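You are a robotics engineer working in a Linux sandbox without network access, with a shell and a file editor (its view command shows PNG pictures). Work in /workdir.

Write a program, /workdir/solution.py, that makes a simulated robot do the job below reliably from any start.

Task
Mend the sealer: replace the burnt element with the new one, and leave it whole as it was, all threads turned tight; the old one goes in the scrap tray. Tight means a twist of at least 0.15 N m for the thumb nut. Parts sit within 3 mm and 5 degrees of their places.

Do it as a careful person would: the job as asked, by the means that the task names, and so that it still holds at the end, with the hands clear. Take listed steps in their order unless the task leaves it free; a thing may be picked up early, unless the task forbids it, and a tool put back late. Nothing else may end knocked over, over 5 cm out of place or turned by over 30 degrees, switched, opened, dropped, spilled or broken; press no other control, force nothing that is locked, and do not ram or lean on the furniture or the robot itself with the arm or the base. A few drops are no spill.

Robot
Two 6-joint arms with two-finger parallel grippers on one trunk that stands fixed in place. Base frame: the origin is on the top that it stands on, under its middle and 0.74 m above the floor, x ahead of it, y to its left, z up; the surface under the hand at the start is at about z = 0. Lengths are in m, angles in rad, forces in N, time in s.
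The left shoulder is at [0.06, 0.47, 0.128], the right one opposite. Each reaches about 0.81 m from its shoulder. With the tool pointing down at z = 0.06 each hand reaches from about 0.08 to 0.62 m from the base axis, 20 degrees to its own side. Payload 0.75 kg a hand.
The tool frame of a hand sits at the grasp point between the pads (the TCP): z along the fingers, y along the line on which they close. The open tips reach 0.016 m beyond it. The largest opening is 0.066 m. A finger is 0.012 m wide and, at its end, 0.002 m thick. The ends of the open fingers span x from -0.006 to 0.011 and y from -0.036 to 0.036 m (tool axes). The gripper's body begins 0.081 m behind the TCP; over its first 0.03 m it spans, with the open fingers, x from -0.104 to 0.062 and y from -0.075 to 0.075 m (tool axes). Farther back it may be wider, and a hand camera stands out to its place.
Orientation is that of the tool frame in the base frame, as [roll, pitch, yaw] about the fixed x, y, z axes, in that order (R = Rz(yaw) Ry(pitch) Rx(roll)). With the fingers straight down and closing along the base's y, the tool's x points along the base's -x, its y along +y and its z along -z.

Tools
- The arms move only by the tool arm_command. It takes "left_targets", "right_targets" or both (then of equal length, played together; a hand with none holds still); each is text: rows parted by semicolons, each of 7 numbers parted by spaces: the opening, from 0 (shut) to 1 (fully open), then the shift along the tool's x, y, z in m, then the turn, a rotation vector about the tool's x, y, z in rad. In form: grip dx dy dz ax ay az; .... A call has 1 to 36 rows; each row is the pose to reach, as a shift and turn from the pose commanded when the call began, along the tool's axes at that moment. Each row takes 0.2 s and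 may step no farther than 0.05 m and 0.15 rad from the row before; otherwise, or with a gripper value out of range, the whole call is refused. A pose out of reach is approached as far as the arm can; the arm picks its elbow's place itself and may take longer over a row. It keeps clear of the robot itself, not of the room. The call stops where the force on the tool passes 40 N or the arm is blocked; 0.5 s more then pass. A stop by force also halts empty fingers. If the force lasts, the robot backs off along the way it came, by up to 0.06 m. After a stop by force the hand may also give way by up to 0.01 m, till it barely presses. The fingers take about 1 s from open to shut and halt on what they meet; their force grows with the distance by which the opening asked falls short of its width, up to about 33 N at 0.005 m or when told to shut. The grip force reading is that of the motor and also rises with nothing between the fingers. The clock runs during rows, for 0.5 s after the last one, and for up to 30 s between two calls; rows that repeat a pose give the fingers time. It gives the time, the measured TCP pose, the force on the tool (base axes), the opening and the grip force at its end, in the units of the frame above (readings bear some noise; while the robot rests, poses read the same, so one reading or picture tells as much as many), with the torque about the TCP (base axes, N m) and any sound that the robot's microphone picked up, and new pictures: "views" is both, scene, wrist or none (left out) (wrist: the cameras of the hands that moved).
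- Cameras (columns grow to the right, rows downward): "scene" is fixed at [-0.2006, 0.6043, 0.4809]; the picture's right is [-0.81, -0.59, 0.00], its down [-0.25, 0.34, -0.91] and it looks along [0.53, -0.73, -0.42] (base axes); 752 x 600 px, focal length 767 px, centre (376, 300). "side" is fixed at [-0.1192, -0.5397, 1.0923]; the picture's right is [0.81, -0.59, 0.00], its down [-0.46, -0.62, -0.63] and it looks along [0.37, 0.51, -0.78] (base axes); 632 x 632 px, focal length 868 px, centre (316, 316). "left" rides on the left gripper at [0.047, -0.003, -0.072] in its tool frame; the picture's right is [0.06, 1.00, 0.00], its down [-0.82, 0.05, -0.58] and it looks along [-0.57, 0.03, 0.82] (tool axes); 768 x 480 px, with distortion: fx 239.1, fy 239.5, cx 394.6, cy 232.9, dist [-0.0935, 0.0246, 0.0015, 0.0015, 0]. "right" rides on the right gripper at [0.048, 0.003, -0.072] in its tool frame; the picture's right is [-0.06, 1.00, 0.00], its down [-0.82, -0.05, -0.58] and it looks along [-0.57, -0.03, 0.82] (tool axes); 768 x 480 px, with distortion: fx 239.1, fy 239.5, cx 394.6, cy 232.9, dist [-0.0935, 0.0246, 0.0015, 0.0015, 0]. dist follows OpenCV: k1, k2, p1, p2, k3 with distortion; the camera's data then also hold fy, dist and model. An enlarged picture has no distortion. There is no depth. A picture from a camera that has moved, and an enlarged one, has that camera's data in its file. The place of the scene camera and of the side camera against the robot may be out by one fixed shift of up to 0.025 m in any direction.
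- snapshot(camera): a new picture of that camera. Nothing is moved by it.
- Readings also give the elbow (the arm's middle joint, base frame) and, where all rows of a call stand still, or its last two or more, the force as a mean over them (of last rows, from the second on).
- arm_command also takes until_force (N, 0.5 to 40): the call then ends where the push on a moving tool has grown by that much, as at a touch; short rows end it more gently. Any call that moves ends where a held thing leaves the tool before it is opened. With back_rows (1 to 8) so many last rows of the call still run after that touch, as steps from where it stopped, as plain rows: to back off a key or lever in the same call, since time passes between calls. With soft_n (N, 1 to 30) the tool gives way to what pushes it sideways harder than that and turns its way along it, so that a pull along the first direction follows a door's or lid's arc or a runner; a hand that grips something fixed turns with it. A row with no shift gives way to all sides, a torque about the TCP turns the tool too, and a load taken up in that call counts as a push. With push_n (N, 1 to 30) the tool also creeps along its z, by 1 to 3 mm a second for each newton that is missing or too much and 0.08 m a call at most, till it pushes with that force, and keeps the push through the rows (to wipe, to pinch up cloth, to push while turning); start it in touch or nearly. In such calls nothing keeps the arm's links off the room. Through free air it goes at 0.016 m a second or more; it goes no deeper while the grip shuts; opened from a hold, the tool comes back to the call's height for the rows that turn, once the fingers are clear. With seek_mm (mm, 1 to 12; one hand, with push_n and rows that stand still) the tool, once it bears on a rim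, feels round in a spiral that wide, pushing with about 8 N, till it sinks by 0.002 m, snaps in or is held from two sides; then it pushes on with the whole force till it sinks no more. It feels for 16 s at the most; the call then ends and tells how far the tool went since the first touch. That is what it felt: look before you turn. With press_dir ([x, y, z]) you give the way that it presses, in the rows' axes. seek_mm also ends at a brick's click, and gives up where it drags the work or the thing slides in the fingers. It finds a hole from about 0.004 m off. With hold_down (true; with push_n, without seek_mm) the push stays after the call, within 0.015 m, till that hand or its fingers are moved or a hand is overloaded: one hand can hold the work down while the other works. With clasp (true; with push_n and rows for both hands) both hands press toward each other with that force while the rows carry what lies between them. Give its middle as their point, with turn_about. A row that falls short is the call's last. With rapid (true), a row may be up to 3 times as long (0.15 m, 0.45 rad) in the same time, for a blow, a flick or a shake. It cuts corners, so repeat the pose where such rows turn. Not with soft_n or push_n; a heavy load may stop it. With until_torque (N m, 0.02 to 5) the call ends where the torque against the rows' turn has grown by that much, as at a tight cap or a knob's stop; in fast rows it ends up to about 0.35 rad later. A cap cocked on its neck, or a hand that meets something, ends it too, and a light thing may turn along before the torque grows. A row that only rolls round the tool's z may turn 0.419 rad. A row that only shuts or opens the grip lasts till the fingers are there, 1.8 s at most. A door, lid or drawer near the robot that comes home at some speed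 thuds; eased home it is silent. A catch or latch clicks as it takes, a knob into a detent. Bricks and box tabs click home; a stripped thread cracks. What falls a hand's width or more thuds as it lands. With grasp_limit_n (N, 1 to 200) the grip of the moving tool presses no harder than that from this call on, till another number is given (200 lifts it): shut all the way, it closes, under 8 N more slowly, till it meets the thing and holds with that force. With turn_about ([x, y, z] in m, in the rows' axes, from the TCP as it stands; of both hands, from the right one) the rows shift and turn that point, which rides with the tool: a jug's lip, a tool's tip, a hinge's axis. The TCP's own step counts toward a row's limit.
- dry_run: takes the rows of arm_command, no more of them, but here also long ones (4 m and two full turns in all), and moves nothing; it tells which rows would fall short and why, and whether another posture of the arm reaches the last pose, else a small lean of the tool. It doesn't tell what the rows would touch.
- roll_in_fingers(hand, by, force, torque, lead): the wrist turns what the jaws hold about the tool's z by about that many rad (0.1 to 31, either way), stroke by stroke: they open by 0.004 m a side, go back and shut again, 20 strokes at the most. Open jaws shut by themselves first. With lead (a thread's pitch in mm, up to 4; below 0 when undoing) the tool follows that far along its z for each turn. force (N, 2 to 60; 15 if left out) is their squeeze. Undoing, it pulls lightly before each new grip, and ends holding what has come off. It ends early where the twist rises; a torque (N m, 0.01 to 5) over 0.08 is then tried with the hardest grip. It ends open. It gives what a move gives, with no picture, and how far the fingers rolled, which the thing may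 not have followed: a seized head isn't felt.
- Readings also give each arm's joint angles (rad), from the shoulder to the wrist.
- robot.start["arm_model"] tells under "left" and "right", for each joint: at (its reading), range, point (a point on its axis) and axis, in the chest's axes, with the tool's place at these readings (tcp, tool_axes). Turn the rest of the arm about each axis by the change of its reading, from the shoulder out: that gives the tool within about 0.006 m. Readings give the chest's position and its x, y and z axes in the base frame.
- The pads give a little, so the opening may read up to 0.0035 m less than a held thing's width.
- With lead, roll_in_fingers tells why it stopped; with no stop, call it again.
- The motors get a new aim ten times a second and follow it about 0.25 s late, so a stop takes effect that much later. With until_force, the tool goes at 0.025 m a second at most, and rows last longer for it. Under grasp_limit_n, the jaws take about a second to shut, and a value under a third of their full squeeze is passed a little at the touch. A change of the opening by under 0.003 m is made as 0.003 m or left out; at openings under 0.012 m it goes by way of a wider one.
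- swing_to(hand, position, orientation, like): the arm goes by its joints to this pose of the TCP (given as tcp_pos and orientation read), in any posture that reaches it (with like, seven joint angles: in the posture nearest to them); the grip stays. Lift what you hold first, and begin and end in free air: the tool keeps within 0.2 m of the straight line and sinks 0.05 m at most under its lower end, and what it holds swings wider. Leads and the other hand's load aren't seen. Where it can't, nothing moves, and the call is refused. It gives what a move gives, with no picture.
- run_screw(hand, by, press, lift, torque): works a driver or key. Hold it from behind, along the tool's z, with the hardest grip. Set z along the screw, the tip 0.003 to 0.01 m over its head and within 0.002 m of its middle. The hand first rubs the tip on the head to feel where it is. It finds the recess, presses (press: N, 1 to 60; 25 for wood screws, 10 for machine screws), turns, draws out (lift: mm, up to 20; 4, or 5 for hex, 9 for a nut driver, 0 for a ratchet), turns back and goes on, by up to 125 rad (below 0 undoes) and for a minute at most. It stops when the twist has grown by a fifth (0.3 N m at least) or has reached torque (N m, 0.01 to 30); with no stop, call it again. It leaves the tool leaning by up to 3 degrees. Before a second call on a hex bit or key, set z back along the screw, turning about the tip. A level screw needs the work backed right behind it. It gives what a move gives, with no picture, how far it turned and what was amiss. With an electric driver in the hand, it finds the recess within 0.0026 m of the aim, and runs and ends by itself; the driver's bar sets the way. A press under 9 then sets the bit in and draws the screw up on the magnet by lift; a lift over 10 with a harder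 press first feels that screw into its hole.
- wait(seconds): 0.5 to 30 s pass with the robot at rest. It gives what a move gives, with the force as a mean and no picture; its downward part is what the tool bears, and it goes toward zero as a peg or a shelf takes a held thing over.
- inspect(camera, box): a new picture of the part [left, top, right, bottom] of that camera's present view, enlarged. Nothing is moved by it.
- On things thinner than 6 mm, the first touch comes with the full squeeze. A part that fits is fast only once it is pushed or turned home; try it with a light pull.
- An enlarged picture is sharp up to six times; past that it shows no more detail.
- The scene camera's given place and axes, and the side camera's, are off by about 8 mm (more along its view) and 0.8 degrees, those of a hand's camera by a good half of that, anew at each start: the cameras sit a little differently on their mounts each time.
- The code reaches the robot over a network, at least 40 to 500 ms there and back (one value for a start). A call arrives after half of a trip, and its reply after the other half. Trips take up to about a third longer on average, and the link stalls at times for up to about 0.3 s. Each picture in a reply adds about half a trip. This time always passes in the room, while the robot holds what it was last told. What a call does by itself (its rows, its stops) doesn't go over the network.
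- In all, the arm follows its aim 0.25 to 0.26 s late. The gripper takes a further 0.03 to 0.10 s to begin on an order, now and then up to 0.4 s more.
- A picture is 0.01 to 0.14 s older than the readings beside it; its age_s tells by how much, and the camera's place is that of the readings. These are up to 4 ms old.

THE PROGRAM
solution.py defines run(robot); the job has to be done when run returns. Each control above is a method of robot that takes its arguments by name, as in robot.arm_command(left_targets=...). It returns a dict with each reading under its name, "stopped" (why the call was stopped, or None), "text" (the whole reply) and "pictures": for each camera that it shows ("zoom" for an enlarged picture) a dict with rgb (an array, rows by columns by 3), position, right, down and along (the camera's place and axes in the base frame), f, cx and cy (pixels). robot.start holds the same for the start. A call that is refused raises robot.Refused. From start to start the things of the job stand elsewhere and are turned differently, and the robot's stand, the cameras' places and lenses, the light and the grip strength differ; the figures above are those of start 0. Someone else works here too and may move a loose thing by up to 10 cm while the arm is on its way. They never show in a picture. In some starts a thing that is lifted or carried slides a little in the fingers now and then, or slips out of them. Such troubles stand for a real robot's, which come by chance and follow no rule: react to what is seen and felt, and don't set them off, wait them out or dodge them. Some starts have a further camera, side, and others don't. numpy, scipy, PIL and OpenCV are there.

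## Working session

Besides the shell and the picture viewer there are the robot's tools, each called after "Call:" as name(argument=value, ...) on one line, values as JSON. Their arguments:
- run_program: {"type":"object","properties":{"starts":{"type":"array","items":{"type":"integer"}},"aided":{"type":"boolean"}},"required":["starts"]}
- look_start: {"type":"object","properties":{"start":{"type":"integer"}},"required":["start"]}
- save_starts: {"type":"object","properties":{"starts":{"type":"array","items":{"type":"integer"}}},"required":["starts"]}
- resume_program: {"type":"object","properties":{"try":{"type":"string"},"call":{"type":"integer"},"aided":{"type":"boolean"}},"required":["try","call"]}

Start 0 reads:
time: 0.0
left_tcp_pos: [0.3555, 0.2216, 0.2378]
left_orientation: [3.133, -0.008, 3.14]
left_wrist_force: [0.8, 0.2, -0.6]
left_ft_torque: [0.01, 0.0, 0.01]
left_finger_gap: 0.0661
left_grip_force: 0.1
left_joint angles: [0.7, 0.099, 0.0, 1.417, 0.0, 1.639, 0.698]
left_elbow: [0.128, 0.413, 0.4211]
right_tcp_pos: [0.3265, -0.132, 0.2371]
right_orientation: [-3.129, -0.016, -3.136]
right_wrist_force: [-0.7, -0.9, -0.6]
right_ft_torque: [0.02, -0.03, -0.02]
right_finger_gap: 0.0661
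right_grip_force: 0.1
right_joint angles: [0.901, 0.265, 0.0, 1.189, 0.005, 1.707, 0.895]
right_elbow: [0.1452, -0.363, 0.4021]
chest position: [-0.0, -0.0001, 0.1281]
chest axes: [[1.0, 0.0, 0.0], [0.0, 1.0, 0.0], [0.0, 0.0, 1.0]]
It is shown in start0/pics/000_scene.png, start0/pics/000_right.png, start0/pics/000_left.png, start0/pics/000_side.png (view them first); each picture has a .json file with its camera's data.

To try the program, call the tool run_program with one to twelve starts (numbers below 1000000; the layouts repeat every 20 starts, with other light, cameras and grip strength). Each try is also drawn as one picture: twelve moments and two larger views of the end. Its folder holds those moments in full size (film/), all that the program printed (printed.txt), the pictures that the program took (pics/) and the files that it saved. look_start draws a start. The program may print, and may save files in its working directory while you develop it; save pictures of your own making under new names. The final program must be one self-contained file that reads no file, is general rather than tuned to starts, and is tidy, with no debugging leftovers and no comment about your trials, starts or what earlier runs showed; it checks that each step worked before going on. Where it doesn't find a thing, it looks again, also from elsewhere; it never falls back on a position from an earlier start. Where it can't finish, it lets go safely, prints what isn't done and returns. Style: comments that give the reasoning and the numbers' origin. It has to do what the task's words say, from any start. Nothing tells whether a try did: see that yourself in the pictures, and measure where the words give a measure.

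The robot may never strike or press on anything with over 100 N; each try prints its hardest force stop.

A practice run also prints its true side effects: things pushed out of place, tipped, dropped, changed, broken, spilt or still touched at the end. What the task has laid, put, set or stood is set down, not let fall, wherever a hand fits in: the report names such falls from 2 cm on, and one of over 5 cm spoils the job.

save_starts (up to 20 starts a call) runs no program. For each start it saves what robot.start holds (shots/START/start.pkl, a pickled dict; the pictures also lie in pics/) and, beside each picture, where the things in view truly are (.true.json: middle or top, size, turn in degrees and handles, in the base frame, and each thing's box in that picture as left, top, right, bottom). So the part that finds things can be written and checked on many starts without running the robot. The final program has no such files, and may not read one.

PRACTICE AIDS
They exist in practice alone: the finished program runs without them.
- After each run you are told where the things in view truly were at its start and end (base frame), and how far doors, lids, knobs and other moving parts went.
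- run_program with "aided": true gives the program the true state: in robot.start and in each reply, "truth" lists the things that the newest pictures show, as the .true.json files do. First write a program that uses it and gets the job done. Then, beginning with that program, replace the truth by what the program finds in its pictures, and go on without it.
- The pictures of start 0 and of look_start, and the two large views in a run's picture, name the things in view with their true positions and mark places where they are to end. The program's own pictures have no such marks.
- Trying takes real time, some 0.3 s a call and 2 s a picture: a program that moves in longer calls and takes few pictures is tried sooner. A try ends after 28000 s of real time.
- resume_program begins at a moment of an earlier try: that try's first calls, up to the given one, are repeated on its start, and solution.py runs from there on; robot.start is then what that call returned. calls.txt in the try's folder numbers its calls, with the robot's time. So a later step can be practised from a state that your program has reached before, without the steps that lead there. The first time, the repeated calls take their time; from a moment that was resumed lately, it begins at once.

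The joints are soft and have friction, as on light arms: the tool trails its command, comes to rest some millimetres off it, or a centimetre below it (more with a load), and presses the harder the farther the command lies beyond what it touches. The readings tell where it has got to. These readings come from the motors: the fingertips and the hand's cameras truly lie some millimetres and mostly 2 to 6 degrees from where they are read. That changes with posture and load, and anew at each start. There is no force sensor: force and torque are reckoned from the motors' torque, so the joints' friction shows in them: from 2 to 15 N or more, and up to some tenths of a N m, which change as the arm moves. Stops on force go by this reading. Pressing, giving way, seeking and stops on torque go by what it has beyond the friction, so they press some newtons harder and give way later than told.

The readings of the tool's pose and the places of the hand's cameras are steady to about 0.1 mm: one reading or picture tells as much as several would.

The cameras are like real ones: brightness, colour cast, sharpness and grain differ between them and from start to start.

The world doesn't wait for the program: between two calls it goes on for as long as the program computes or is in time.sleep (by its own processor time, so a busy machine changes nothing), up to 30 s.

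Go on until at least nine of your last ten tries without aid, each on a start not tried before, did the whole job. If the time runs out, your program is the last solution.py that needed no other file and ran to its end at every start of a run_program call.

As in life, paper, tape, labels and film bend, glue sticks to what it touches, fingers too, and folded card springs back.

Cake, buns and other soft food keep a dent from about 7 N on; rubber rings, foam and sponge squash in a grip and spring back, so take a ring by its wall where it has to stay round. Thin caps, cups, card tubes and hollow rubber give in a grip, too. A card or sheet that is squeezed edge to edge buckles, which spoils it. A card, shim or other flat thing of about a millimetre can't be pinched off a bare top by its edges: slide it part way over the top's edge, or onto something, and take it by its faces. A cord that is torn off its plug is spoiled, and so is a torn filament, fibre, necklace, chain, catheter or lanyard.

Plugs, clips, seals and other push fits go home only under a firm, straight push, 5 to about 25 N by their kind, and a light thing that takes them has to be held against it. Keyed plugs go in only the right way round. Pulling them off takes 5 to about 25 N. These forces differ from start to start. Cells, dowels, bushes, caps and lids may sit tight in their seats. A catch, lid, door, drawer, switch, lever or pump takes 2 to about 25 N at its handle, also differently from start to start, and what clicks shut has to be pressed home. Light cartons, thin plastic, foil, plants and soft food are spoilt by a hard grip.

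```bash
cd /workdir; ls -laR . | head -50; for f in start0/pics/*.json; do echo $f; cat $f; echo; done; nproc; python3 --version
```

```text
.:
total 16
drwxr-xr-x  4 agent agent 4096 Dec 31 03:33 .
drwxr-xr-x 22 root  root  4096 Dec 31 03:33 ..
drwxr-xr-x  2 agent agent 4096 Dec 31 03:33 pics
drwxr-xr-x  3 agent agent 4096 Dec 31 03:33 start0

./pics:
total 8
drwxr-xr-x 2 agent agent 4096 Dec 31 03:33 .
drwxr-xr-x 4 agent agent 4096 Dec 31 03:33 ..

./start0:
total 12
drwxr-xr-x 3 agent agent 4096 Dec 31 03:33 .
drwxr-xr-x 4 agent agent 4096 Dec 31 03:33 ..
drwxr-xr-x 2 agent agent 4096 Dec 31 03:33 pics

./start0/pics:
total 2228
drwxr-xr-x 2 agent agent   4096 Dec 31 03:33 .
drwxr-xr-x 3 agent agent   4096 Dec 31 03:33 ..
-rw-r--r-- 1 agent agent    276 Jan  1  1970 000_left.json
-rw-r--r-- 1 agent agent 558681 Jan  1  1970 000_left.png
-rw-r--r-- 1 agent agent    279 Jan  1  1970 000_right.json
-rw-r--r-- 1 agent agent 519776 Jan  1  1970 000_right.png
-rw-r--r-- 1 agent agent    200 Jan  1  1970 000_scene.json
-rw-r--r-- 1 agent agent 606871 Jan  1  1970 000_scene.png
-rw-r--r-- 1 agent agent    197 Jan  1  1970 000_side.json
-rw-r--r-- 1 agent agent 563946 Jan  1  1970 000_side.png
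start0/pics/000_left.json
{"position": [0.3086, 0.2181, 0.3106], "right": [-0.0576, 0.9983, 0.0072], "down": [0.8213, 0.0433, 0.5689], "along": [0.5677, 0.0387, -0.8224], "f": 239.1, "cx": 394.6, "cy": 232.9, "fy": 239.5, "dist": [-0.0935, 0.0246, 0.0015, 0.0015, 0], "model": "radial", "age_s": 0.038}
start0/pics/000_right.json
{"position": [0.2806, -0.1281, 0.3087], "right": [0.0553, 0.9984, -0.0142], "down": [0.8249, -0.0377, 0.5639], "along": [0.5625, -0.0429, -0.8257], "f": 239.1, "cx": 394.6, "cy": 232.9, "fy": 239.5, "dist": [-0.0935, 0.0246, 0.0015, 0.0015, 0], "model": "radial", "age_s": 0.019}
start0/pics/000_scene.json
{"position": [-0.2006, 0.6043, 0.4809], "right": [-0.8108, -0.5854, 0.0], "down": [-0.2475, 0.3427, -0.9062], "along": [0.5305, -0.7348, -0.4227], "f": 767.1, "cx": 376.0, "cy": 300.0, "age_s": 0.047}
start0/pics/000_side.json
{"position": [-0.1192, -0.5397, 1.0923], "right": [0.8065, -0.5913, 0.0], "down": [-0.4582, -0.625, -0.632], "along": [0.3737, 0.5097, -0.775], "f": 868.2, "cx": 316.0, "cy": 316.0, "age_s": 0.047}
2
Python 3.13.15
```

View /workdir/start0/pics/000_scene.png

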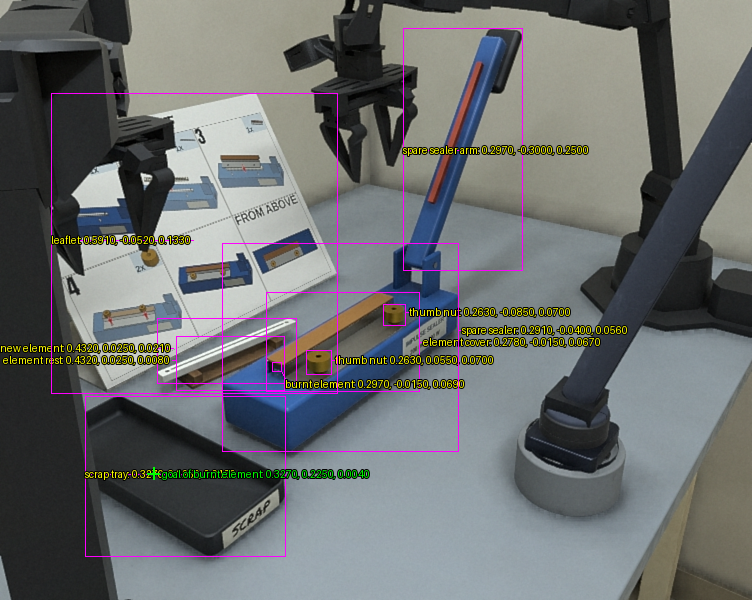

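View /workdir/start0/pics/000_side.png

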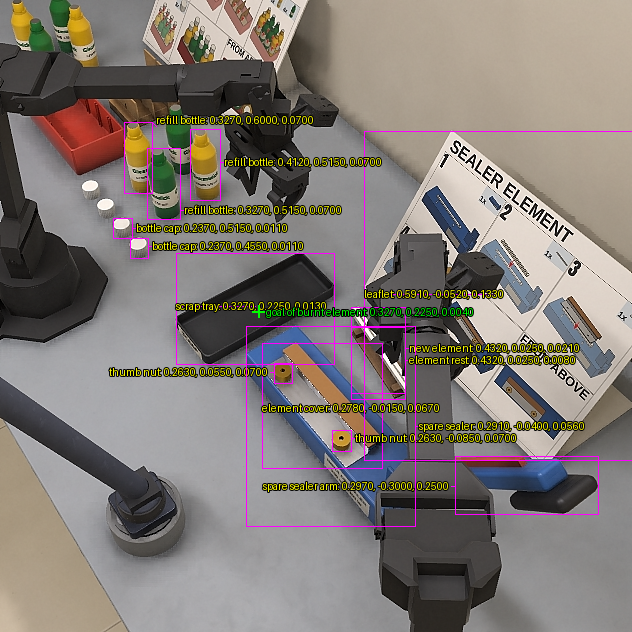

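View /workdir/start0/pics/000_left.png

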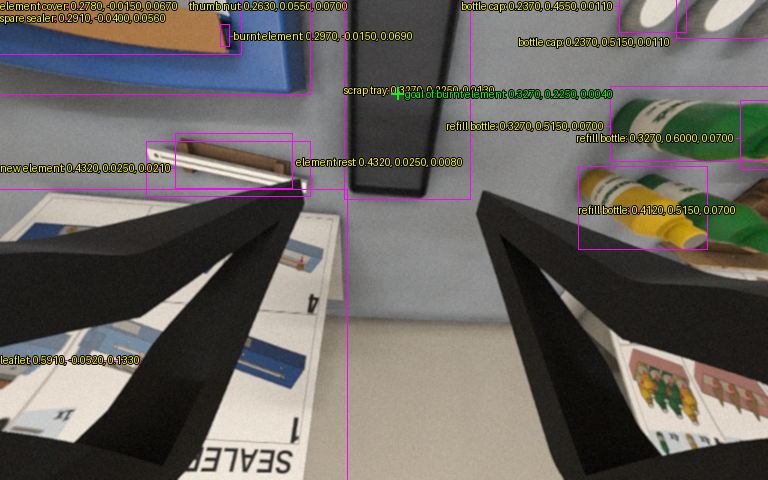

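View /workdir/start0/pics/000_right.png

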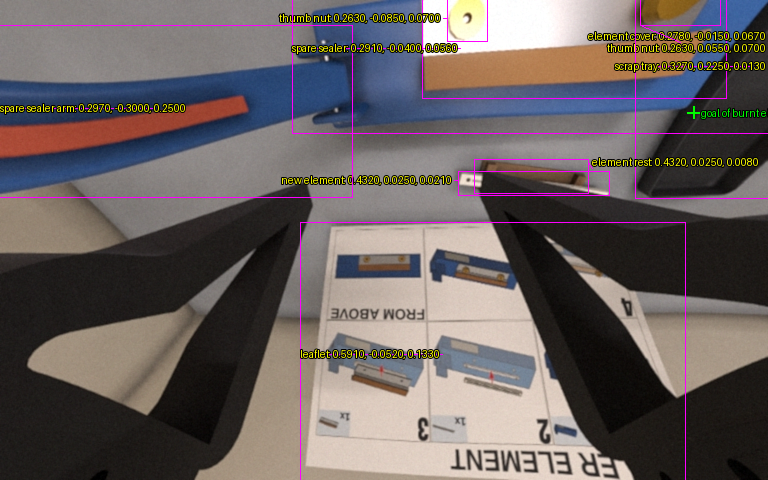

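Call:
save_starts(starts=[0,1,2,3,4,5,6,7,8,9,10,11,12,13,14,15,16,17,18,19])

```text
shots/0: start.pkl, pics/000_scene.true.json, pics/000_right.true.json, pics/000_left.true.json, pics/000_side.true.json
shots/1: start.pkl, pics/000_scene.true.json, pics/000_right.true.json, pics/000_left.true.json, pics/000_side.true.json
shots/2: start.pkl, pics/000_scene.true.json, pics/000_right.true.json, pics/000_left.true.json, pics/000_side.true.json
shots/3: start.pkl, pics/000_scene.true.json, pics/000_right.true.json, pics/000_left.true.json, pics/000_side.true.json
shots/4: start.pkl, pics/000_scene.true.json, pics/000_right.true.json, pics/000_left.true.json, pics/000_side.true.json
shots/5: start.pkl, pics/000_scene.true.json, pics/000_right.true.json, pics/000_left.true.json, pics/000_side.true.json
shots/6: start.pkl, pics/000_scene.true.json, pics/000_right.true.json, pics/000_left.true.json, pics/000_side.true.json
shots/7: start.pkl, pics/000_scene.true.json, pics/000_right.true.json, pics/000_left.true.json, pics/000_side.true.json
shots/8: start.pkl, pics/000_scene.true.json, pics/000_right.true.json, pics/000_left.true.json, pics/000_side.true.json
shots/9: start.pkl, pics/000_scene.true.json, pics/000_right.true.json, pics/000_left.true.json, pics/000_side.true.json
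shots/10: start.pkl, pics/000_scene.true.json, pics/000_right.true.json, pics/000_left.true.json, pics/000_side.true.json
shots/11: start.pkl, pics/000_scene.true.json, pics/000_right.true.json, pics/000_left.true.json, pics/000_side.true.json
shots/12: start.pkl, pics/000_scene.true.json, pics/000_right.true.json, pics/000_left.true.json, pics/000_side.true.json
shots/13: start.pkl, pics/000_scene.true.json, pics/000_right.true.json, pics/000_left.true.json, pics/000_side.true.json
shots/14: start.pkl, pics/000_scene.true.json, pics/000_right.true.json, pics/000_left.true.json, pics/000_side.true.json
shots/15: start.pkl, pics/000_scene.true.json, pics/000_right.true.json, pics/000_left.true.json, pics/000_side.true.json
shots/16: start.pkl, pics/000_scene.true.json, pics/000_right.true.json, pics/000_left.true.json, pics/000_side.true.json
shots/17: start.pkl, pics/000_scene.true.json, pics/000_right.true.json, pics/000_left.true.json, pics/000_side.true.json
shots/18: start.pkl, pics/000_scene.true.json, pics/000_right.true.json, pics/000_left.true.json, pics/000_side.true.json
shots/19: start.pkl, pics/000_scene.true.json, pics/000_right.true.json, pics/000_left.true.json, pics/000_side.true.json
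```

```bash
cd /workdir; ls -R shots/0; cat shots/0/pics/000_scene.true.json; echo; python3 -c "
import pickle
d=pickle.load(open('shots/0/start.pkl','rb'))
for k,v in d.items():
    if k=='pictures':
        for c,p in v.items(): print(c,{a:(b if a!='rgb' else b.shape) for a,b in p.items()})
    else: print(k,':',v)
"; pip list 2>/dev/null
```

```text
shots/0:
pics
start.pkl

shots/0/pics:
000_left.json
000_left.png
000_left.true.json
000_right.json
000_right.png
000_right.true.json
000_scene.json
000_scene.png
000_scene.true.json
000_side.json
000_side.png
000_side.true.json
{"time_s": 0.0, "things": [{"name": "new element", "centre": [0.432, 0.025, 0.021], "size": [0.196, 0.014, 0.009], "yaw": -100.0, "tilt": 0, "foot_top_z": [0.016, 0.025], "box": [157, 318, 296, 383]}, {"name": "element cover", "centre": [0.278, -0.015, 0.067], "size": [0.204, 0.062, 0.019], "yaw": -90.0, "tilt": 0, "foot_top_z": [0.058, 0.077], "box": [266, 292, 419, 391]}, {"name": "thumb nut", "centre": [0.263, 0.055, 0.07], "size": [0.026, 0.026, 0.018], "yaw": -90.0, "tilt": 0, "foot_top_z": [0.061, 0.079], "box": [306, 350, 331, 374]}, {"name": "thumb nut", "centre": [0.263, -0.085, 0.07], "size": [0.026, 0.026, 0.018], "yaw": -90.0, "tilt": 0, "foot_top_z": [0.061, 0.079], "box": [383, 304, 405, 325]}, {"name": "burnt element", "centre": [0.297, -0.015, 0.069], "size": [0.196, 0.014, 0.009], "yaw": -90.0, "tilt": 0, "foot_top_z": [0.064, 0.073], "box": [272, 362, 281, 371]}, {"name": "scrap", "top": [0.327, 0.225, 0.004], "size": [0.094, 0.244], "yaw": -90.0}, {"name": "spare sealer arm", "centre": [0.297, -0.3, 0.25], "handles": [[0.297, -0.372, 0.327]], "moves": "turns", "axis": [1.0, 0.0, 0.0], "pivot": [0.297, -0.188, 0.098], "now": 125.0, "shut_open": [0.0, 125.0], "box": [403, 28, 522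, 270]}, {"name": "spare sealer", "centre": [0.291, -0.04, 0.056], "size": [0.336, 0.096, 0.112], "yaw": -90.0, "tilt": 0, "foot_top_z": [0.0, 0.112], "box": [222, 243, 458, 451]}, {"name": "scrap tray", "centre": [0.327, 0.225, 0.013], "size": [0.1, 0.25, 0.025], "yaw": -90.0, "tilt": 0, "foot_top_z": [0.0, 0.025], "box": [85, 396, 285, 556]}, {"name": "element rest", "centre": [0.432, 0.025, 0.008], "size": [0.14, 0.04, 0.016], "yaw": -100.0, "tilt": 0, "foot_top_z": [0.0, 0.016], "box": [176, 336, 284, 390]}, {"name": "leaflet", "centre": [0.591, -0.052, 0.133], "size": [0.42, 0.193, 0.265], "yaw": -91.0, "tilt": 0, "foot_top_z": [0.0, 0.265], "box": [51, 93, 337, 393]}, {"name": "bottle cap", "centre": [0.237, 0.455, 0.011], "size": [0.029, 0.029, 0.022], "yaw": 90.0, "tilt": 0, "foot_top_z": [0.0, 0.022]}, {"name": "refill bottle", "centre": [0.327, 0.515, 0.07], "size": [0.046, 0.046, 0.139], "yaw": -168.0, "tilt": 0, "foot_top_z": [0.0, 0.139]}, {"name": "refill bottle", "centre": [0.412, 0.515, 0.07], "size": [0.046, 0.046, 0.139], "yaw": -121.0, "tilt": 0, "foot_top_z": [0.0, 0.139]}, {"name": "bottle cap", "centre": [0.237, 0.515, 0.011], "size": [0.029, 0.029, 0.022], "yaw": 90.0, "tilt": 0, "foot_top_z": [0.0, 0.022]}, {"name": "refill bottle", "centre": [0.327, 0.6, 0.07], "size": [0.046, 0.046, 0.139], "yaw": 98.0, "tilt": 0, "foot_top_z": [0.0, 0.139]}]}
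stopped : None
text : time: 0.0
left_tcp_pos: [0.3555, 0.2216, 0.2378]
left_orientation: [3.133, -0.008, 3.14]
left_wrist_force: [0.8, 0.2, -0.6]
left_ft_torque: [0.01, 0.0, 0.01]
left_finger_gap: 0.0661
left_grip_force: 0.1
left_joint angles: [0.7, 0.099, 0.0, 1.417, 0.0, 1.639, 0.698]
left_elbow: [0.128, 0.413, 0.4211]
right_tcp_pos: [0.3265, -0.132, 0.2371]
right_orientation: [-3.129, -0.016, -3.136]
right_wrist_force: [-0.7, -0.9, -0.6]
right_ft_torque: [0.02, -0.03, -0.02]
right_finger_gap: 0.0661
right_grip_force: 0.1
right_joint angles: [0.901, 0.265, 0.0, 1.189, 0.005, 1.707, 0.895]
right_elbow: [0.1452, -0.363, 0.4021]
chest position: [-0.0, -0.0001, 0.1281]
chest axes: [[1.0, 0.0, 0.0], [0.0, 1.0, 0.0], [0.0, 0.0, 1.0]]
time : 0.0
left_tcp_pos : [0.3555, 0.2216, 0.2378]
left_orientation : [3.133, -0.008, 3.14]
left_wrist_force : [0.8, 0.2, -0.6]
left_ft_torque : [0.01, 0.0, 0.01]
left_finger_gap : 0.0661
left_grip_force : 0.1
left_joint angles : [0.7, 0.099, 0.0, 1.417, 0.0, 1.639, 0.698]
left_elbow : [0.128, 0.413, 0.4211]
right_tcp_pos : [0.3265, -0.132, 0.2371]
right_orientation : [-3.129, -0.016, -3.136]
right_wrist_force : [-0.7, -0.9, -0.6]
right_ft_torque : [0.02, -0.03, -0.02]
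right_finger_gap : 0.0661
right_grip_force : 0.1
right_joint angles : [0.901, 0.265, 0.0, 1.189, 0.005, 1.707, 0.895]
right_elbow : [0.1452, -0.363, 0.4021]
chest position : [-0.0, -0.0001, 0.1281]
chest axes : [[1.0, 0.0, 0.0], [0.0, 1.0, 0.0], [0.0, 0.0, 1.0]]
scene {'position': array([-0.2006,  0.6043,  0.4809]), 'right': array([-0.8108, -0.5854,  0.    ]), 'down': array([-0.2475,  0.3427, -0.9062]), 'along': array([ 0.5305, -0.7348, -0.4227]), 'f': 767.1, 'cx': 376.0, 'cy': 300.0, 'age_s': 0.047, 'rgb': (600, 752, 3)}
right {'position': array([ 0.2806, -0.1281,  0.3087]), 'right': array([ 0.0553,  0.9984, -0.0142]), 'down': array([ 0.8249, -0.0377,  0.5639]), 'along': array([ 0.5625, -0.0429, -0.8257]), 'f': 239.1, 'cx': 394.6, 'cy': 232.9, 'fy': 239.5, 'dist': array([-0.0935,  0.0246,  0.0015,  0.0015,  0.    ]), 'model': 'radial', 'age_s': 0.019, 'rgb': (480, 768, 3)}
left {'position': array([0.3086, 0.2181, 0.3106]), 'right': array([-0.0576,  0.9983,  0.0072]), 'down': array([0.8213, 0.0433, 0.5689]), 'along': array([ 0.5677,  0.0387, -0.8224]), 'f': 239.1, 'cx': 394.6, 'cy': 232.9, 'fy': 239.5, 'dist': array([-0.0935,  0.0246,  0.0015,  0.0015,  0.    ]), 'model': 'radial', 'age_s': 0.038, 'rgb': (480, 768, 3)}
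side {'position': array([-0.1192, -0.5397,  1.0923]), 'right': array([ 0.8065, -0.5913,  0.    ]), 'down': array([-0.4582, -0.625 , -0.632 ]), 'along': array([ 0.3737,  0.5097, -0.775 ]), 'f': 868.2, 'cx': 316.0, 'cy': 316.0, 'age_s': 0.047, 'rgb': (632, 632, 3)}
arm_model : {'left': {'at': [0.69953, 0.09879, 0.00017, 1.41633, -0.00017, 1.63886, 0.69778], 'range': [[-3.05433, 3.05433], [-1.81514, 1.22173], [0.0, 0.0], [0.03491, 3.10669], [-3.05433, 3.05433], [-1.8326, 2.19911], [-3.05433, 3.05433]], 'point': [[0.06, 0.47, -0.048], [0.06, 0.47, 0.0], [0.06, 0.47, 0.0], [0.128, 0.4128, 0.2927], [0.2808, 0.2842, 0.3038], [0.3571, 0.2199, 0.3094], [0.3562, 0.2208, 0.2047]], 'axis': [[0.0, 0.0, -1.0], [0.6439, 0.7651, 0.0], [0.0, 0.0, 0.0], [0.6439, 0.7651, 0.0], [-0.7639, 0.6429, -0.0557], [0.6439, 0.7651, 0.0002], [0.0094, -0.0081, 0.9999]], 'slides': [False, False, False, False, False, False, False], 'tcp': [0.3553, 0.2216, 0.1097], 'tool_axes': [[-1.0, 0.0009, 0.0086], [0.001, 1.0, 0.0081], [-0.0086, 0.0081, -0.9999]]}, 'right': {'at': [0.90111, 0.26546, 0.0, 1.18874, 0.00506, 1.70658, 0.89535], 'range': [[-3.05433, 3.05433], [-1.81514, 1.22173], [0.0, 0.0], [0.03491, 3.10669], [-3.05433, 3.05433], [-1.8326, 2.19911], [-3.05433, 3.05433]], 'point': [[0.06, -0.47, -0.048], [0.06, -0.47, 0.0], [0.06, -0.47, 0.0], [0.1445, -0.3632, 0.2739], [0.2678, -0.2075, 0.2972], [0.3295, -0.1296, 0.3088], [0.3278, -0.1309, 0.2041]], 'axis': [[0.0, 0.0, 1.0], [-0.784, 0.6208, 0.0], [0.0, 0.0, 0.0], [-0.784, 0.6208, 0.0], [0.6165, 0.7787, 0.1164], [-0.7844, 0.6203, 0.0051], [-0.0158, -0.0118, -0.9998]], 'slides': [False, False, False, False, False, False, False], 'tcp': [0.3264, -0.132, 0.1091], 'tool_axes': [[-0.9999, -0.0054, 0.0151], [-0.0056, 0.9999, -0.0117], [-0.015, -0.0118, -0.9998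]]}}
```

```bash
cd /workdir; python3 -c "
import pickle,json,glob
for s in range(20):
    d=pickle.load(open(f'shots/{s}/start.pkl','rb'))
    print('==',s,list(d['pictures']),d['left_tcp_pos'],d['right_tcp_pos'],'shoulders',d['arm_model']['left']['point'][1],d['chest position'], 'scene',d['pictures']['scene']['position'],d['pictures']['scene']['f'], d['pictures']['left']['f'],d['pictures']['left']['rgb'].shape)
    th={}
    for f in glob.glob(f'shots/{s}/pics/*.true.json'):
        for t in json.load(open(f))['things']:
            th[(t['name'],tuple(t.get('centre',t.get('top'))))]=t
    for k,t in sorted(th.items()):
        if t['name'] in ('new element','element cover','thumb nut','burnt element','spare sealer','scrap tray','element rest','leaflet','spare sealer arm','sealer','sealer arm'):
            print('   ',t['name'],t.get('centre'),t.get('size'),t.get('yaw'),t.get('now',''))
    print('   others',set(t['name'] for t in th.values())-{'new element','element cover','thumb nut','burnt element','spare sealer','scrap tray','element rest','leaflet','spare sealer arm','scrap'})
"
```

```text
== 0 ['scene', 'right', 'left', 'side'] [0.3555, 0.2216, 0.2378] [0.3265, -0.132, 0.2371] shoulders [0.06, 0.47, 0.0] [-0.0, -0.0001, 0.1281] scene [-0.2006  0.6043  0.4809] 767.1 239.1 (480, 768, 3)
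    burnt element [0.297, -0.015, 0.069] [0.196, 0.014, 0.009] -90.0 
    element cover [0.278, -0.015, 0.067] [0.204, 0.062, 0.019] -90.0 
    element rest [0.432, 0.025, 0.008] [0.14, 0.04, 0.016] -100.0 
    leaflet [0.591, -0.052, 0.133] [0.42, 0.193, 0.265] -91.0 
    new element [0.432, 0.025, 0.021] [0.196, 0.014, 0.009] -100.0 
    scrap tray [0.327, 0.225, 0.013] [0.1, 0.25, 0.025] -90.0 
    spare sealer [0.291, -0.04, 0.056] [0.336, 0.096, 0.112] -90.0 
    spare sealer arm [0.297, -0.3, 0.25] None None 125.0
    thumb nut [0.263, -0.085, 0.07] [0.026, 0.026, 0.018] -90.0 
    thumb nut [0.263, 0.055, 0.07] [0.026, 0.026, 0.018] -90.0 
   others {'refill bottle', 'bottle cap'}
== 1 ['scene', 'right', 'left', 'side'] [0.2847, 0.0569, 0.2841] [0.3067, -0.1782, 0.2386] shoulders [0.06, 0.47, 0.0] [-0.0001, -0.0001, 0.128] scene [0.4035 0.7104 0.4364] 824.2 239.1 (480, 768, 3)
    burnt element [0.297, -0.065, 0.069] [0.196, 0.014, 0.009] -90.0 
    element cover [0.278, -0.065, 0.067] [0.204, 0.062, 0.019] -90.0 
    element rest [0.436, -0.189, 0.008] [0.14, 0.04, 0.016] -59.0 
    leaflet [0.621, -0.058, 0.133] [0.42, 0.193, 0.265] -86.0 
    new element [0.436, -0.189, 0.021] [0.196, 0.014, 0.009] -59.0 
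    scrap tray [0.327, 0.175, 0.013] [0.1, 0.25, 0.025] -90.0 
    spare sealer [0.291, -0.09, 0.056] [0.336, 0.096, 0.112] -90.0 
    spare sealer arm [0.297, -0.35, 0.25] None None 125.0
    thumb nut [0.263, -0.135, 0.07] [0.026, 0.026, 0.018] -90.0 
    thumb nut [0.263, 0.005, 0.07] [0.026, 0.026, 0.018] -90.0 
   others {'bottle cap'}
== 2 ['scene', 'right', 'left', 'side'] [0.3439, 0.0862, 0.236] [0.3099, -0.1725, 0.2376] shoulders [0.06, 0.47, 0.0] [-0.0, 0.0001, 0.1279] scene [0.4434 0.7024 0.4053] 795.2 239.1 (480, 768, 3)
    burnt element [0.297, -0.065, 0.069] [0.196, 0.014, 0.009] -90.0 
    element cover [0.278, -0.065, 0.067] [0.204, 0.062, 0.019] -90.0 
    element rest [0.41, -0.1, 0.008] [0.14, 0.04, 0.016] -89.0 
    leaflet [0.567, -0.13, 0.133] [0.42, 0.193, 0.265] -88.0 
    new element [0.41, -0.1, 0.021] [0.196, 0.014, 0.009] -89.0 
    scrap tray [0.327, 0.175, 0.013] [0.1, 0.25, 0.025] -90.0 
    spare sealer [0.291, -0.09, 0.056] [0.336, 0.096, 0.112] -90.0 
    spare sealer arm [0.297, -0.35, 0.25] None None 125.0
    thumb nut [0.263, -0.135, 0.07] [0.026, 0.026, 0.018] -90.0 
    thumb nut [0.263, 0.005, 0.07] [0.026, 0.026, 0.018] -90.0 
   others {'refill bottle', 'bottle cap'}
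== 3 ['scene', 'right', 'left', 'side'] [0.275, 0.0924, 0.2781] [0.2952, -0.1961, 0.292] shoulders [0.06, 0.47, 0.0] [0.0001, -0.0002, 0.1281] scene [-0.2325  0.5753  0.3575] 808.0 239.1 (480, 768, 3)
    burnt element [0.297, -0.065, 0.069] [0.196, 0.014, 0.009] -90.0 
    element cover [0.278, -0.065, 0.067] [0.204, 0.062, 0.019] -90.0 
    element rest [0.408, -0.015, 0.008] [0.14, 0.04, 0.016] -95.0 
    leaflet [0.587, -0.172, 0.133] [0.42, 0.193, 0.265] -89.0 
    new element [0.408, -0.015, 0.021] [0.196, 0.014, 0.009] -95.0 
    scrap tray [0.327, 0.175, 0.013] [0.1, 0.25, 0.025] -90.0 
    spare sealer [0.291, -0.09, 0.056] [0.336, 0.096, 0.112] -90.0 
    spare sealer arm [0.297, -0.35, 0.25] None None 125.0
    thumb nut [0.263, -0.135, 0.07] [0.026, 0.026, 0.018] -90.0 
    thumb nut [0.263, 0.005, 0.07] [0.026, 0.026, 0.018] -90.0 
   others {'refill bottle', 'bottle cap'}
== 4 ['scene', 'right', 'left', 'side'] [0.3467, 0.0751, 0.2363] [0.3404, -0.2438, 0.2716] shoulders [0.06, 0.47, 0.0] [-0.0, -0.0001, 0.128] scene [-0.22    0.5542  0.4194] 776.3 239.1 (480, 768, 3)
    burnt element [0.297, -0.065, 0.069] [0.196, 0.014, 0.009] -90.0 
    element cover [0.278, -0.065, 0.067] [0.204, 0.062, 0.019] -90.0 
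    element rest [0.418, -0.107, 0.008] [0.14, 0.04, 0.016] -97.0 
    leaflet [0.573, -0.133, 0.133] [0.42, 0.193, 0.265] -93.0 
    new element [0.418, -0.107, 0.021] [0.196, 0.014, 0.009] -97.0 
    scrap tray [0.327, 0.175, 0.013] [0.1, 0.25, 0.025] -90.0 
    spare sealer [0.291, -0.09, 0.056] [0.336, 0.096, 0.112] -90.0 
    spare sealer arm [0.297, -0.348, 0.251] None None 124.4
    thumb nut [0.263, -0.135, 0.07] [0.026, 0.026, 0.018] -90.0 
    thumb nut [0.263, 0.005, 0.07] [0.026, 0.026, 0.018] -90.0 
   others {'refill bottle', 'bottle cap'}
== 5 ['scene', 'right', 'left', 'side'] [0.3311, 0.126, 0.2371] [0.3122, -0.1686, 0.2825] shoulders [0.06, 0.47, 0.0] [-0.0001, -0.0, 0.1279] scene [-0.1481  0.6371  0.3339] 824.2 239.1 (480, 768, 3)
    burnt element [0.297, -0.065, 0.069] [0.196, 0.014, 0.009] -90.0 
    element cover [0.278, -0.065, 0.067] [0.204, 0.062, 0.019] -90.0 
    element rest [0.466, -0.034, 0.008] [0.14, 0.04, 0.016] -93.0 
    leaflet [0.617, -0.2, 0.133] [0.42, 0.193, 0.265] -89.0 
    new element [0.466, -0.034, 0.021] [0.196, 0.014, 0.009] -93.0 
    scrap tray [0.327, 0.175, 0.013] [0.1, 0.25, 0.025] -90.0 
    spare sealer [0.291, -0.09, 0.056] [0.336, 0.096, 0.112] -90.0 
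    spare sealer arm [0.297, -0.35, 0.25] None None 125.0
    thumb nut [0.263, -0.135, 0.07] [0.026, 0.026, 0.018] -90.0 
    thumb nut [0.263, 0.005, 0.07] [0.026, 0.026, 0.018] -90.0 
   others {'refill bottle', 'bottle cap'}
== 6 ['scene', 'right', 'left', 'side'] [0.3392, 0.1037, 0.2371] [0.3069, -0.1782, 0.2979] shoulders [0.06, 0.47, 0.0] [0.0001, 0.0, 0.128] scene [-0.273   0.4643  0.527 ] 786.1 239.1 (480, 768, 3)
    burnt element [0.297, -0.065, 0.069] [0.196, 0.014, 0.009] -90.0 
    element cover [0.278, -0.065, 0.067] [0.204, 0.062, 0.019] -90.0 
    element rest [0.412, -0.147, 0.008] [0.14, 0.04, 0.016] -112.0 
    leaflet [0.642, -0.184, 0.133] [0.42, 0.193, 0.265] -87.0 
    new element [0.412, -0.147, 0.021] [0.196, 0.014, 0.009] -112.0 
    scrap tray [0.327, 0.175, 0.013] [0.1, 0.25, 0.025] -90.0 
    spare sealer [0.291, -0.09, 0.056] [0.336, 0.096, 0.112] -90.0 
    spare sealer arm [0.297, -0.35, 0.25] None None 125.0
    thumb nut [0.263, -0.135, 0.07] [0.026, 0.026, 0.018] -90.0 
    thumb nut [0.263, 0.005, 0.07] [0.026, 0.026, 0.018] -90.0 
   others {'refill bottle', 'bottle cap'}
== 7 ['scene', 'right', 'left', 'side'] [0.3407, 0.0976, 0.2667] [0.3011, -0.1864, 0.2703] shoulders [0.06, 0.47, 0.0] [0.0002, 0.0002, 0.1282] scene [-0.2206 -0.543   0.3162] 824.2 239.1 (480, 768, 3)
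    burnt element [0.297, -0.065, 0.069] [0.196, 0.014, 0.009] -90.0 
    element cover [0.278, -0.065, 0.067] [0.204, 0.062, 0.019] -90.0 
    element rest [0.465, -0.102, 0.008] [0.14, 0.04, 0.016] -89.0 
    leaflet [0.648, 0.002, 0.133] [0.42, 0.193, 0.265] -91.0 
    new element [0.465, -0.102, 0.021] [0.196, 0.014, 0.009] -89.0 
    scrap tray [0.327, 0.175, 0.013] [0.1, 0.25, 0.025] -90.0 
    spare sealer [0.291, -0.09, 0.056] [0.336, 0.096, 0.112] -90.0 
    spare sealer arm [0.297, -0.35, 0.25] None None 125.0
    thumb nut [0.263, -0.135, 0.07] [0.026, 0.026, 0.018] -90.0 
    thumb nut [0.263, 0.005, 0.07] [0.026, 0.026, 0.018] -90.0 
   others {'refill bottle', 'bottle cap'}
== 8 ['scene', 'right', 'left', 'side'] [0.3456, 0.0787, 0.2362] [0.302, -0.1851, 0.2646] shoulders [0.06, 0.47, 0.0] [0.0002, -0.0, 0.1278] scene [0.1532 0.7484 0.3229] 824.2 239.1 (480, 768, 3)
    burnt element [0.297, -0.065, 0.069] [0.196, 0.014, 0.009] -90.0 
    element cover [0.278, -0.065, 0.067] [0.204, 0.062, 0.019] -90.0 
    element rest [0.445, -0.127, 0.008] [0.14, 0.04, 0.016] -95.0 
    leaflet [0.641, -0.173, 0.133] [0.42, 0.193, 0.265] -92.0 
    new element [0.445, -0.127, 0.021] [0.196, 0.014, 0.009] -95.0 
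    scrap tray [0.327, 0.175, 0.013] [0.1, 0.25, 0.025] -90.0 
    spare sealer [0.291, -0.09, 0.056] [0.336, 0.096, 0.112] -90.0 
    spare sealer arm [0.297, -0.35, 0.25] None None 125.0
    thumb nut [0.263, -0.135, 0.07] [0.026, 0.026, 0.018] -90.0 
    thumb nut [0.263, 0.005, 0.07] [0.026, 0.026, 0.018] -90.0 
   others {'refill bottle', 'bottle cap'}
== 9 ['scene', 'right', 'left', 'side'] [0.3422, 0.0926, 0.2368] [0.3054, -0.1788, 0.2386] shoulders [0.06, 0.47, 0.0] [-0.0, -0.0002, 0.1281] scene [-0.1979  0.5921  0.4114] 752.9 239.1 (480, 768, 3)
    burnt element [0.247, -0.065, 0.069] [0.196, 0.014, 0.009] -90.0 
    element cover [0.228, -0.065, 0.067] [0.204, 0.062, 0.019] -90.0 
    element rest [0.372, -0.149, 0.008] [0.14, 0.04, 0.016] -84.0 
    leaflet [0.531, -0.06, 0.133] [0.42, 0.193, 0.265] -94.0 
    new element [0.372, -0.149, 0.021] [0.196, 0.014, 0.009] -84.0 
    scrap tray [0.277, 0.175, 0.013] [0.1, 0.25, 0.025] -90.0 
    spare sealer [0.241, -0.09, 0.056] [0.336, 0.096, 0.112] -90.0 
    spare sealer arm [0.247, -0.35, 0.25] None None 125.0
    thumb nut [0.213, -0.135, 0.07] [0.026, 0.026, 0.018] -90.0 
    thumb nut [0.213, 0.005, 0.07] [0.026, 0.026, 0.018] -90.0 
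   others {'refill bottle', 'bottle cap'}
== 10 ['scene', 'right', 'left', 'side'] [0.2782, 0.0823, 0.2847] [0.3, -0.1879, 0.2901] shoulders [0.06, 0.47, 0.0] [0.0, -0.0, 0.128] scene [-0.1623 -0.5676  0.397 ] 824.2 239.1 (480, 768, 3)
    burnt element [0.297, -0.065, 0.069] [0.196, 0.014, 0.009] -90.0 
    element cover [0.278, -0.065, 0.067] [0.204, 0.062, 0.019] -90.0 
    element rest [0.423, -0.024, 0.008] [0.14, 0.04, 0.016] -77.0 
    leaflet [0.577, -0.009, 0.133] [0.42, 0.193, 0.265] -90.0 
    new element [0.423, -0.024, 0.021] [0.196, 0.014, 0.009] -77.0 
    scrap tray [0.327, 0.175, 0.013] [0.1, 0.25, 0.025] -90.0 
    spare sealer [0.291, -0.09, 0.056] [0.336, 0.096, 0.112] -90.0 
    spare sealer arm [0.297, -0.35, 0.25] None None 125.0
    thumb nut [0.263, -0.135, 0.07] [0.026, 0.026, 0.018] -90.0 
    thumb nut [0.263, 0.005, 0.07] [0.026, 0.026, 0.018] -90.0 
   others {'refill bottle', 'bottle cap'}
== 11 ['scene', 'right', 'left', 'side'] [0.3195, 0.1539, 0.2817] [0.3299, -0.1297, 0.2376] shoulders [0.06, 0.47, 0.0] [0.0002, 0.0001, 0.1282] scene [-0.2579  0.5718  0.4504] 786.5 239.1 (480, 768, 3)
    burnt element [0.297, -0.015, 0.069] [0.196, 0.014, 0.009] -90.0 
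    element cover [0.278, -0.015, 0.067] [0.204, 0.062, 0.019] -90.0 
    element rest [0.384, 0.044, 0.008] [0.14, 0.04, 0.016] -94.0 
    leaflet [0.629, -0.072, 0.133] [0.42, 0.193, 0.265] -86.0 
    new element [0.384, 0.044, 0.021] [0.196, 0.014, 0.009] -94.0 
    scrap tray [0.327, 0.225, 0.013] [0.1, 0.25, 0.025] -90.0 
    spare sealer [0.291, -0.04, 0.056] [0.336, 0.096, 0.112] -90.0 
    spare sealer arm [0.297, -0.3, 0.25] None None 125.0
    thumb nut [0.263, -0.085, 0.07] [0.026, 0.026, 0.018] -90.0 
    thumb nut [0.263, 0.055, 0.07] [0.026, 0.026, 0.018] -90.0 
   others {'refill bottle', 'bottle cap'}
== 12 ['scene', 'right', 'left', 'side'] [0.3402, 0.0997, 0.2372] [0.3585, -0.2162, 0.2379] shoulders [0.06, 0.47, 0.0] [0.0001, 0.0001, 0.128] scene [-0.5308  0.67    0.6545] 824.2 239.1 (480, 768, 3)
    element cover [0.278, -0.065, 0.067] [0.204, 0.062, 0.019] -90.0 
    element rest [0.408, -0.089, 0.008] [0.14, 0.04, 0.016] -95.0 
    leaflet [0.573, -0.22, 0.133] [0.42, 0.193, 0.265] -90.0 
    new element [0.408, -0.089, 0.021] [0.196, 0.014, 0.009] -95.0 
    scrap tray [0.327, 0.175, 0.013] [0.1, 0.25, 0.025] -90.0 
    spare sealer [0.291, -0.09, 0.056] [0.336, 0.096, 0.112] -90.0 
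    spare sealer arm [0.297, -0.35, 0.25] None None 125.0
    thumb nut [0.263, -0.135, 0.07] [0.026, 0.026, 0.018] -90.0 
    thumb nut [0.263, 0.005, 0.07] [0.026, 0.026, 0.018] -90.0 
   others {'refill bottle', 'bottle cap'}
== 13 ['scene', 'right', 'left', 'side'] [0.3414, 0.0947, 0.2371] [0.3112, -0.1699, 0.2383] shoulders [0.06, 0.47, 0.0] [-0.0, -0.0, 0.128] scene [0.2643 0.7584 0.3263] 804.6 239.1 (480, 768, 3)
    burnt element [0.297, -0.065, 0.069] [0.196, 0.014, 0.009] -90.0 
    element cover [0.278, -0.065, 0.067] [0.204, 0.062, 0.019] -90.0 
    element rest [0.426, -0.037, 0.008] [0.14, 0.04, 0.016] -71.0 
    leaflet [0.623, -0.126, 0.133] [0.42, 0.193, 0.265] -93.0 
    new element [0.426, -0.037, 0.021] [0.196, 0.014, 0.009] -71.0 
    scrap tray [0.327, 0.175, 0.013] [0.1, 0.25, 0.025] -90.0 
    spare sealer [0.291, -0.09, 0.056] [0.336, 0.096, 0.112] -90.0 
    spare sealer arm [0.297, -0.35, 0.25] None None 125.0
    thumb nut [0.263, -0.135, 0.07] [0.026, 0.026, 0.018] -90.0 
    thumb nut [0.263, 0.005, 0.07] [0.026, 0.026, 0.018] -90.0 
   others {'refill bottle', 'bottle cap'}
== 14 ['scene', 'right', 'left', 'side'] [0.3347, 0.1159, 0.2702] [0.3199, -0.1521, 0.2371] shoulders [0.06, 0.47, 0.0] [0.0, -0.0001, 0.128] scene [0.2609 0.7472 0.4041] 721.5 239.1 (480, 768, 3)
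    burnt element [0.297, -0.015, 0.069] [0.196, 0.014, 0.009] -90.0 
    element cover [0.278, -0.015, 0.067] [0.204, 0.062, 0.019] -90.0 
    element rest [0.387, -0.095, 0.008] [0.14, 0.04, 0.016] -96.0 
    leaflet [0.602, -0.028, 0.133] [0.42, 0.193, 0.265] -99.0 
    new element [0.387, -0.095, 0.021] [0.196, 0.014, 0.009] -96.0 
    scrap tray [0.327, 0.225, 0.013] [0.1, 0.25, 0.025] -90.0 
    spare sealer [0.291, -0.04, 0.056] [0.336, 0.096, 0.112] -90.0 
    spare sealer arm [0.297, -0.297, 0.252] None None 123.9
    thumb nut [0.263, -0.085, 0.07] [0.026, 0.026, 0.018] -90.0 
    thumb nut [0.263, 0.055, 0.07] [0.026, 0.026, 0.018] -90.0 
   others {'bottle cap'}
== 15 ['scene', 'right', 'left', 'side'] [0.336, 0.113, 0.2643] [0.3105, -0.1713, 0.2381] shoulders [0.06, 0.47, 0.0] [0.0001, 0.0, 0.1281] scene [-0.1832  0.6121  0.3342] 824.2 239.1 (480, 768, 3)
    burnt element [0.297, -0.065, 0.069] [0.196, 0.014, 0.009] -90.0 
    element cover [0.278, -0.065, 0.067] [0.204, 0.062, 0.019] -90.0 
    element rest [0.458, -0.044, 0.008] [0.14, 0.04, 0.016] -91.0 
    leaflet [0.623, -0.223, 0.133] [0.42, 0.193, 0.265] -90.0 
    new element [0.458, -0.044, 0.021] [0.196, 0.014, 0.009] -91.0 
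    scrap tray [0.327, 0.175, 0.013] [0.1, 0.25, 0.025] -90.0 
    spare sealer [0.291, -0.09, 0.056] [0.336, 0.096, 0.112] -90.0 
    spare sealer arm [0.297, -0.35, 0.25] None None 125.0
    thumb nut [0.263, -0.135, 0.07] [0.026, 0.026, 0.018] -90.0 
    thumb nut [0.263, 0.005, 0.07] [0.026, 0.026, 0.018] -90.0 
   others {'refill bottle', 'bottle cap'}
== 16 ['scene', 'right', 'left', 'side'] [0.3408, 0.0976, 0.2369] [0.305, -0.1819, 0.2385] shoulders [0.06, 0.47, 0.0] [-0.0, -0.0002, 0.1279] scene [-0.2244  0.5257  0.3657] 766.8 239.1 (480, 768, 3)
    burnt element [0.297, -0.065, 0.069] [0.196, 0.014, 0.009] -90.0 
    element cover [0.278, -0.065, 0.067] [0.204, 0.062, 0.019] -90.0 
    element rest [0.422, -0.157, 0.008] [0.14, 0.04, 0.016] -106.0 
    leaflet [0.627, -0.027, 0.133] [0.42, 0.193, 0.265] -94.0 
    new element [0.422, -0.157, 0.021] [0.196, 0.014, 0.009] -106.0 
    scrap tray [0.327, 0.175, 0.013] [0.1, 0.25, 0.025] -90.0 
    spare sealer [0.291, -0.09, 0.056] [0.336, 0.096, 0.112] -90.0 
    spare sealer arm [0.297, -0.35, 0.25] None None 125.0
    thumb nut [0.263, -0.135, 0.07] [0.026, 0.026, 0.018] -90.0 
    thumb nut [0.263, 0.005, 0.07] [0.026, 0.026, 0.018] -90.0 
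   others {'refill bottle', 'bottle cap'}
== 17 ['scene', 'right', 'left', 'side'] [0.3283, 0.1348, 0.2373] [0.3541, -0.2225, 0.2384] shoulders [0.06, 0.47, 0.0] [0.0001, 0.0, 0.128] scene [-0.3011  0.4935  0.5141] 783.4 239.1 (480, 768, 3)
    burnt element [0.247, -0.065, 0.069] [0.196, 0.014, 0.009] -90.0 
    element cover [0.228, -0.065, 0.067] [0.204, 0.062, 0.019] -90.0 
    element rest [0.336, -0.01, 0.008] [0.14, 0.04, 0.016] -86.0 
    leaflet [0.528, -0.137, 0.133] [0.42, 0.193, 0.265] -85.0 
    new element [0.336, -0.01, 0.021] [0.196, 0.014, 0.009] -86.0 
    scrap tray [0.277, 0.175, 0.013] [0.1, 0.25, 0.025] -90.0 
    spare sealer [0.241, -0.09, 0.056] [0.336, 0.096, 0.112] -90.0 
    spare sealer arm [0.247, -0.35, 0.25] None None 125.0
    thumb nut [0.213, -0.135, 0.07] [0.026, 0.026, 0.018] -90.0 
    thumb nut [0.213, 0.005, 0.07] [0.026, 0.026, 0.018] -90.0 
   others {'refill bottle', 'bottle cap'}
== 18 ['scene', 'right', 'left', 'side'] [0.3357, 0.1117, 0.2376] [0.2937, -0.1987, 0.3138] shoulders [0.06, 0.47, 0.0] [0.0, 0.0002, 0.128] scene [0.1838 0.7321 0.3749] 752.3 239.1 (480, 768, 3)
    burnt element [0.297, -0.065, 0.069] [0.196, 0.014, 0.009] -90.0 
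    element cover [0.278, -0.065, 0.067] [0.204, 0.062, 0.019] -90.0 
    element rest [0.439, -0.163, 0.008] [0.14, 0.04, 0.016] -117.0 
    leaflet [0.63, -0.029, 0.133] [0.42, 0.193, 0.265] -86.0 
    new element [0.439, -0.163, 0.021] [0.196, 0.014, 0.009] -117.0 
    scrap tray [0.327, 0.175, 0.013] [0.1, 0.25, 0.025] -90.0 
    spare sealer [0.291, -0.09, 0.056] [0.336, 0.096, 0.112] -90.0 
    spare sealer arm [0.297, -0.35, 0.25] None None 125.0
    thumb nut [0.263, -0.135, 0.07] [0.026, 0.026, 0.018] -90.0 
    thumb nut [0.263, 0.005, 0.07] [0.026, 0.026, 0.018] -90.0 
   others {'refill bottle', 'bottle cap'}
== 19 ['scene', 'right', 'left', 'side'] [0.3375, 0.1074, 0.2365] [0.2892, -0.2054, 0.3165] shoulders [0.06, 0.47, 0.0] [0.0001, 0.0001, 0.128] scene [-0.1579 -0.1697  1.2924] 824.2 239.1 (480, 768, 3)
    element cover [0.278, -0.065, 0.067] [0.204, 0.062, 0.019] -90.0 
    element rest [0.396, -0.136, 0.008] [0.14, 0.04, 0.016] -76.0 
    leaflet [0.589, -0.226, 0.133] [0.42, 0.193, 0.265] -89.0 
    new element [0.396, -0.136, 0.021] [0.196, 0.014, 0.009] -76.0 
    scrap tray [0.327, 0.175, 0.013] [0.1, 0.25, 0.025] -90.0 
    spare sealer [0.291, -0.09, 0.056] [0.336, 0.096, 0.112] -90.0 
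    spare sealer arm [0.297, -0.35, 0.25] None None 125.0
    thumb nut [0.263, -0.135, 0.07] [0.026, 0.026, 0.018] -90.0 
    thumb nut [0.263, 0.005, 0.07] [0.026, 0.026, 0.018] -90.0 
   others {'refill bottle', 'bottle cap'}
```

```bash
cd /workdir; mkdir -p my; python3 -c "
import pickle,numpy as np,cv2
for cam in ['scene','side']:
  ims=[]
  for s in range(20):
    d=pickle.load(open(f'shots/{s}/start.pkl','rb'))
    im=d['pictures'][cam]['rgb'] if cam in d['pictures'] else np.zeros((10,10,3),np.uint8)
    im=cv2.resize(im,(400,320),interpolation=cv2.INTER_AREA)
    cv2.putText(im,str(s),(5,25),0,0.9,(255,255,0),2)
    ims.append(im)
  cv2.imwrite(f'my/all_{cam}.png',np.vstack([np.hstack(ims[i*5:i*5+5]) for i in range(4)])[:,:,::-1])
"
```

```text
(no output)
```

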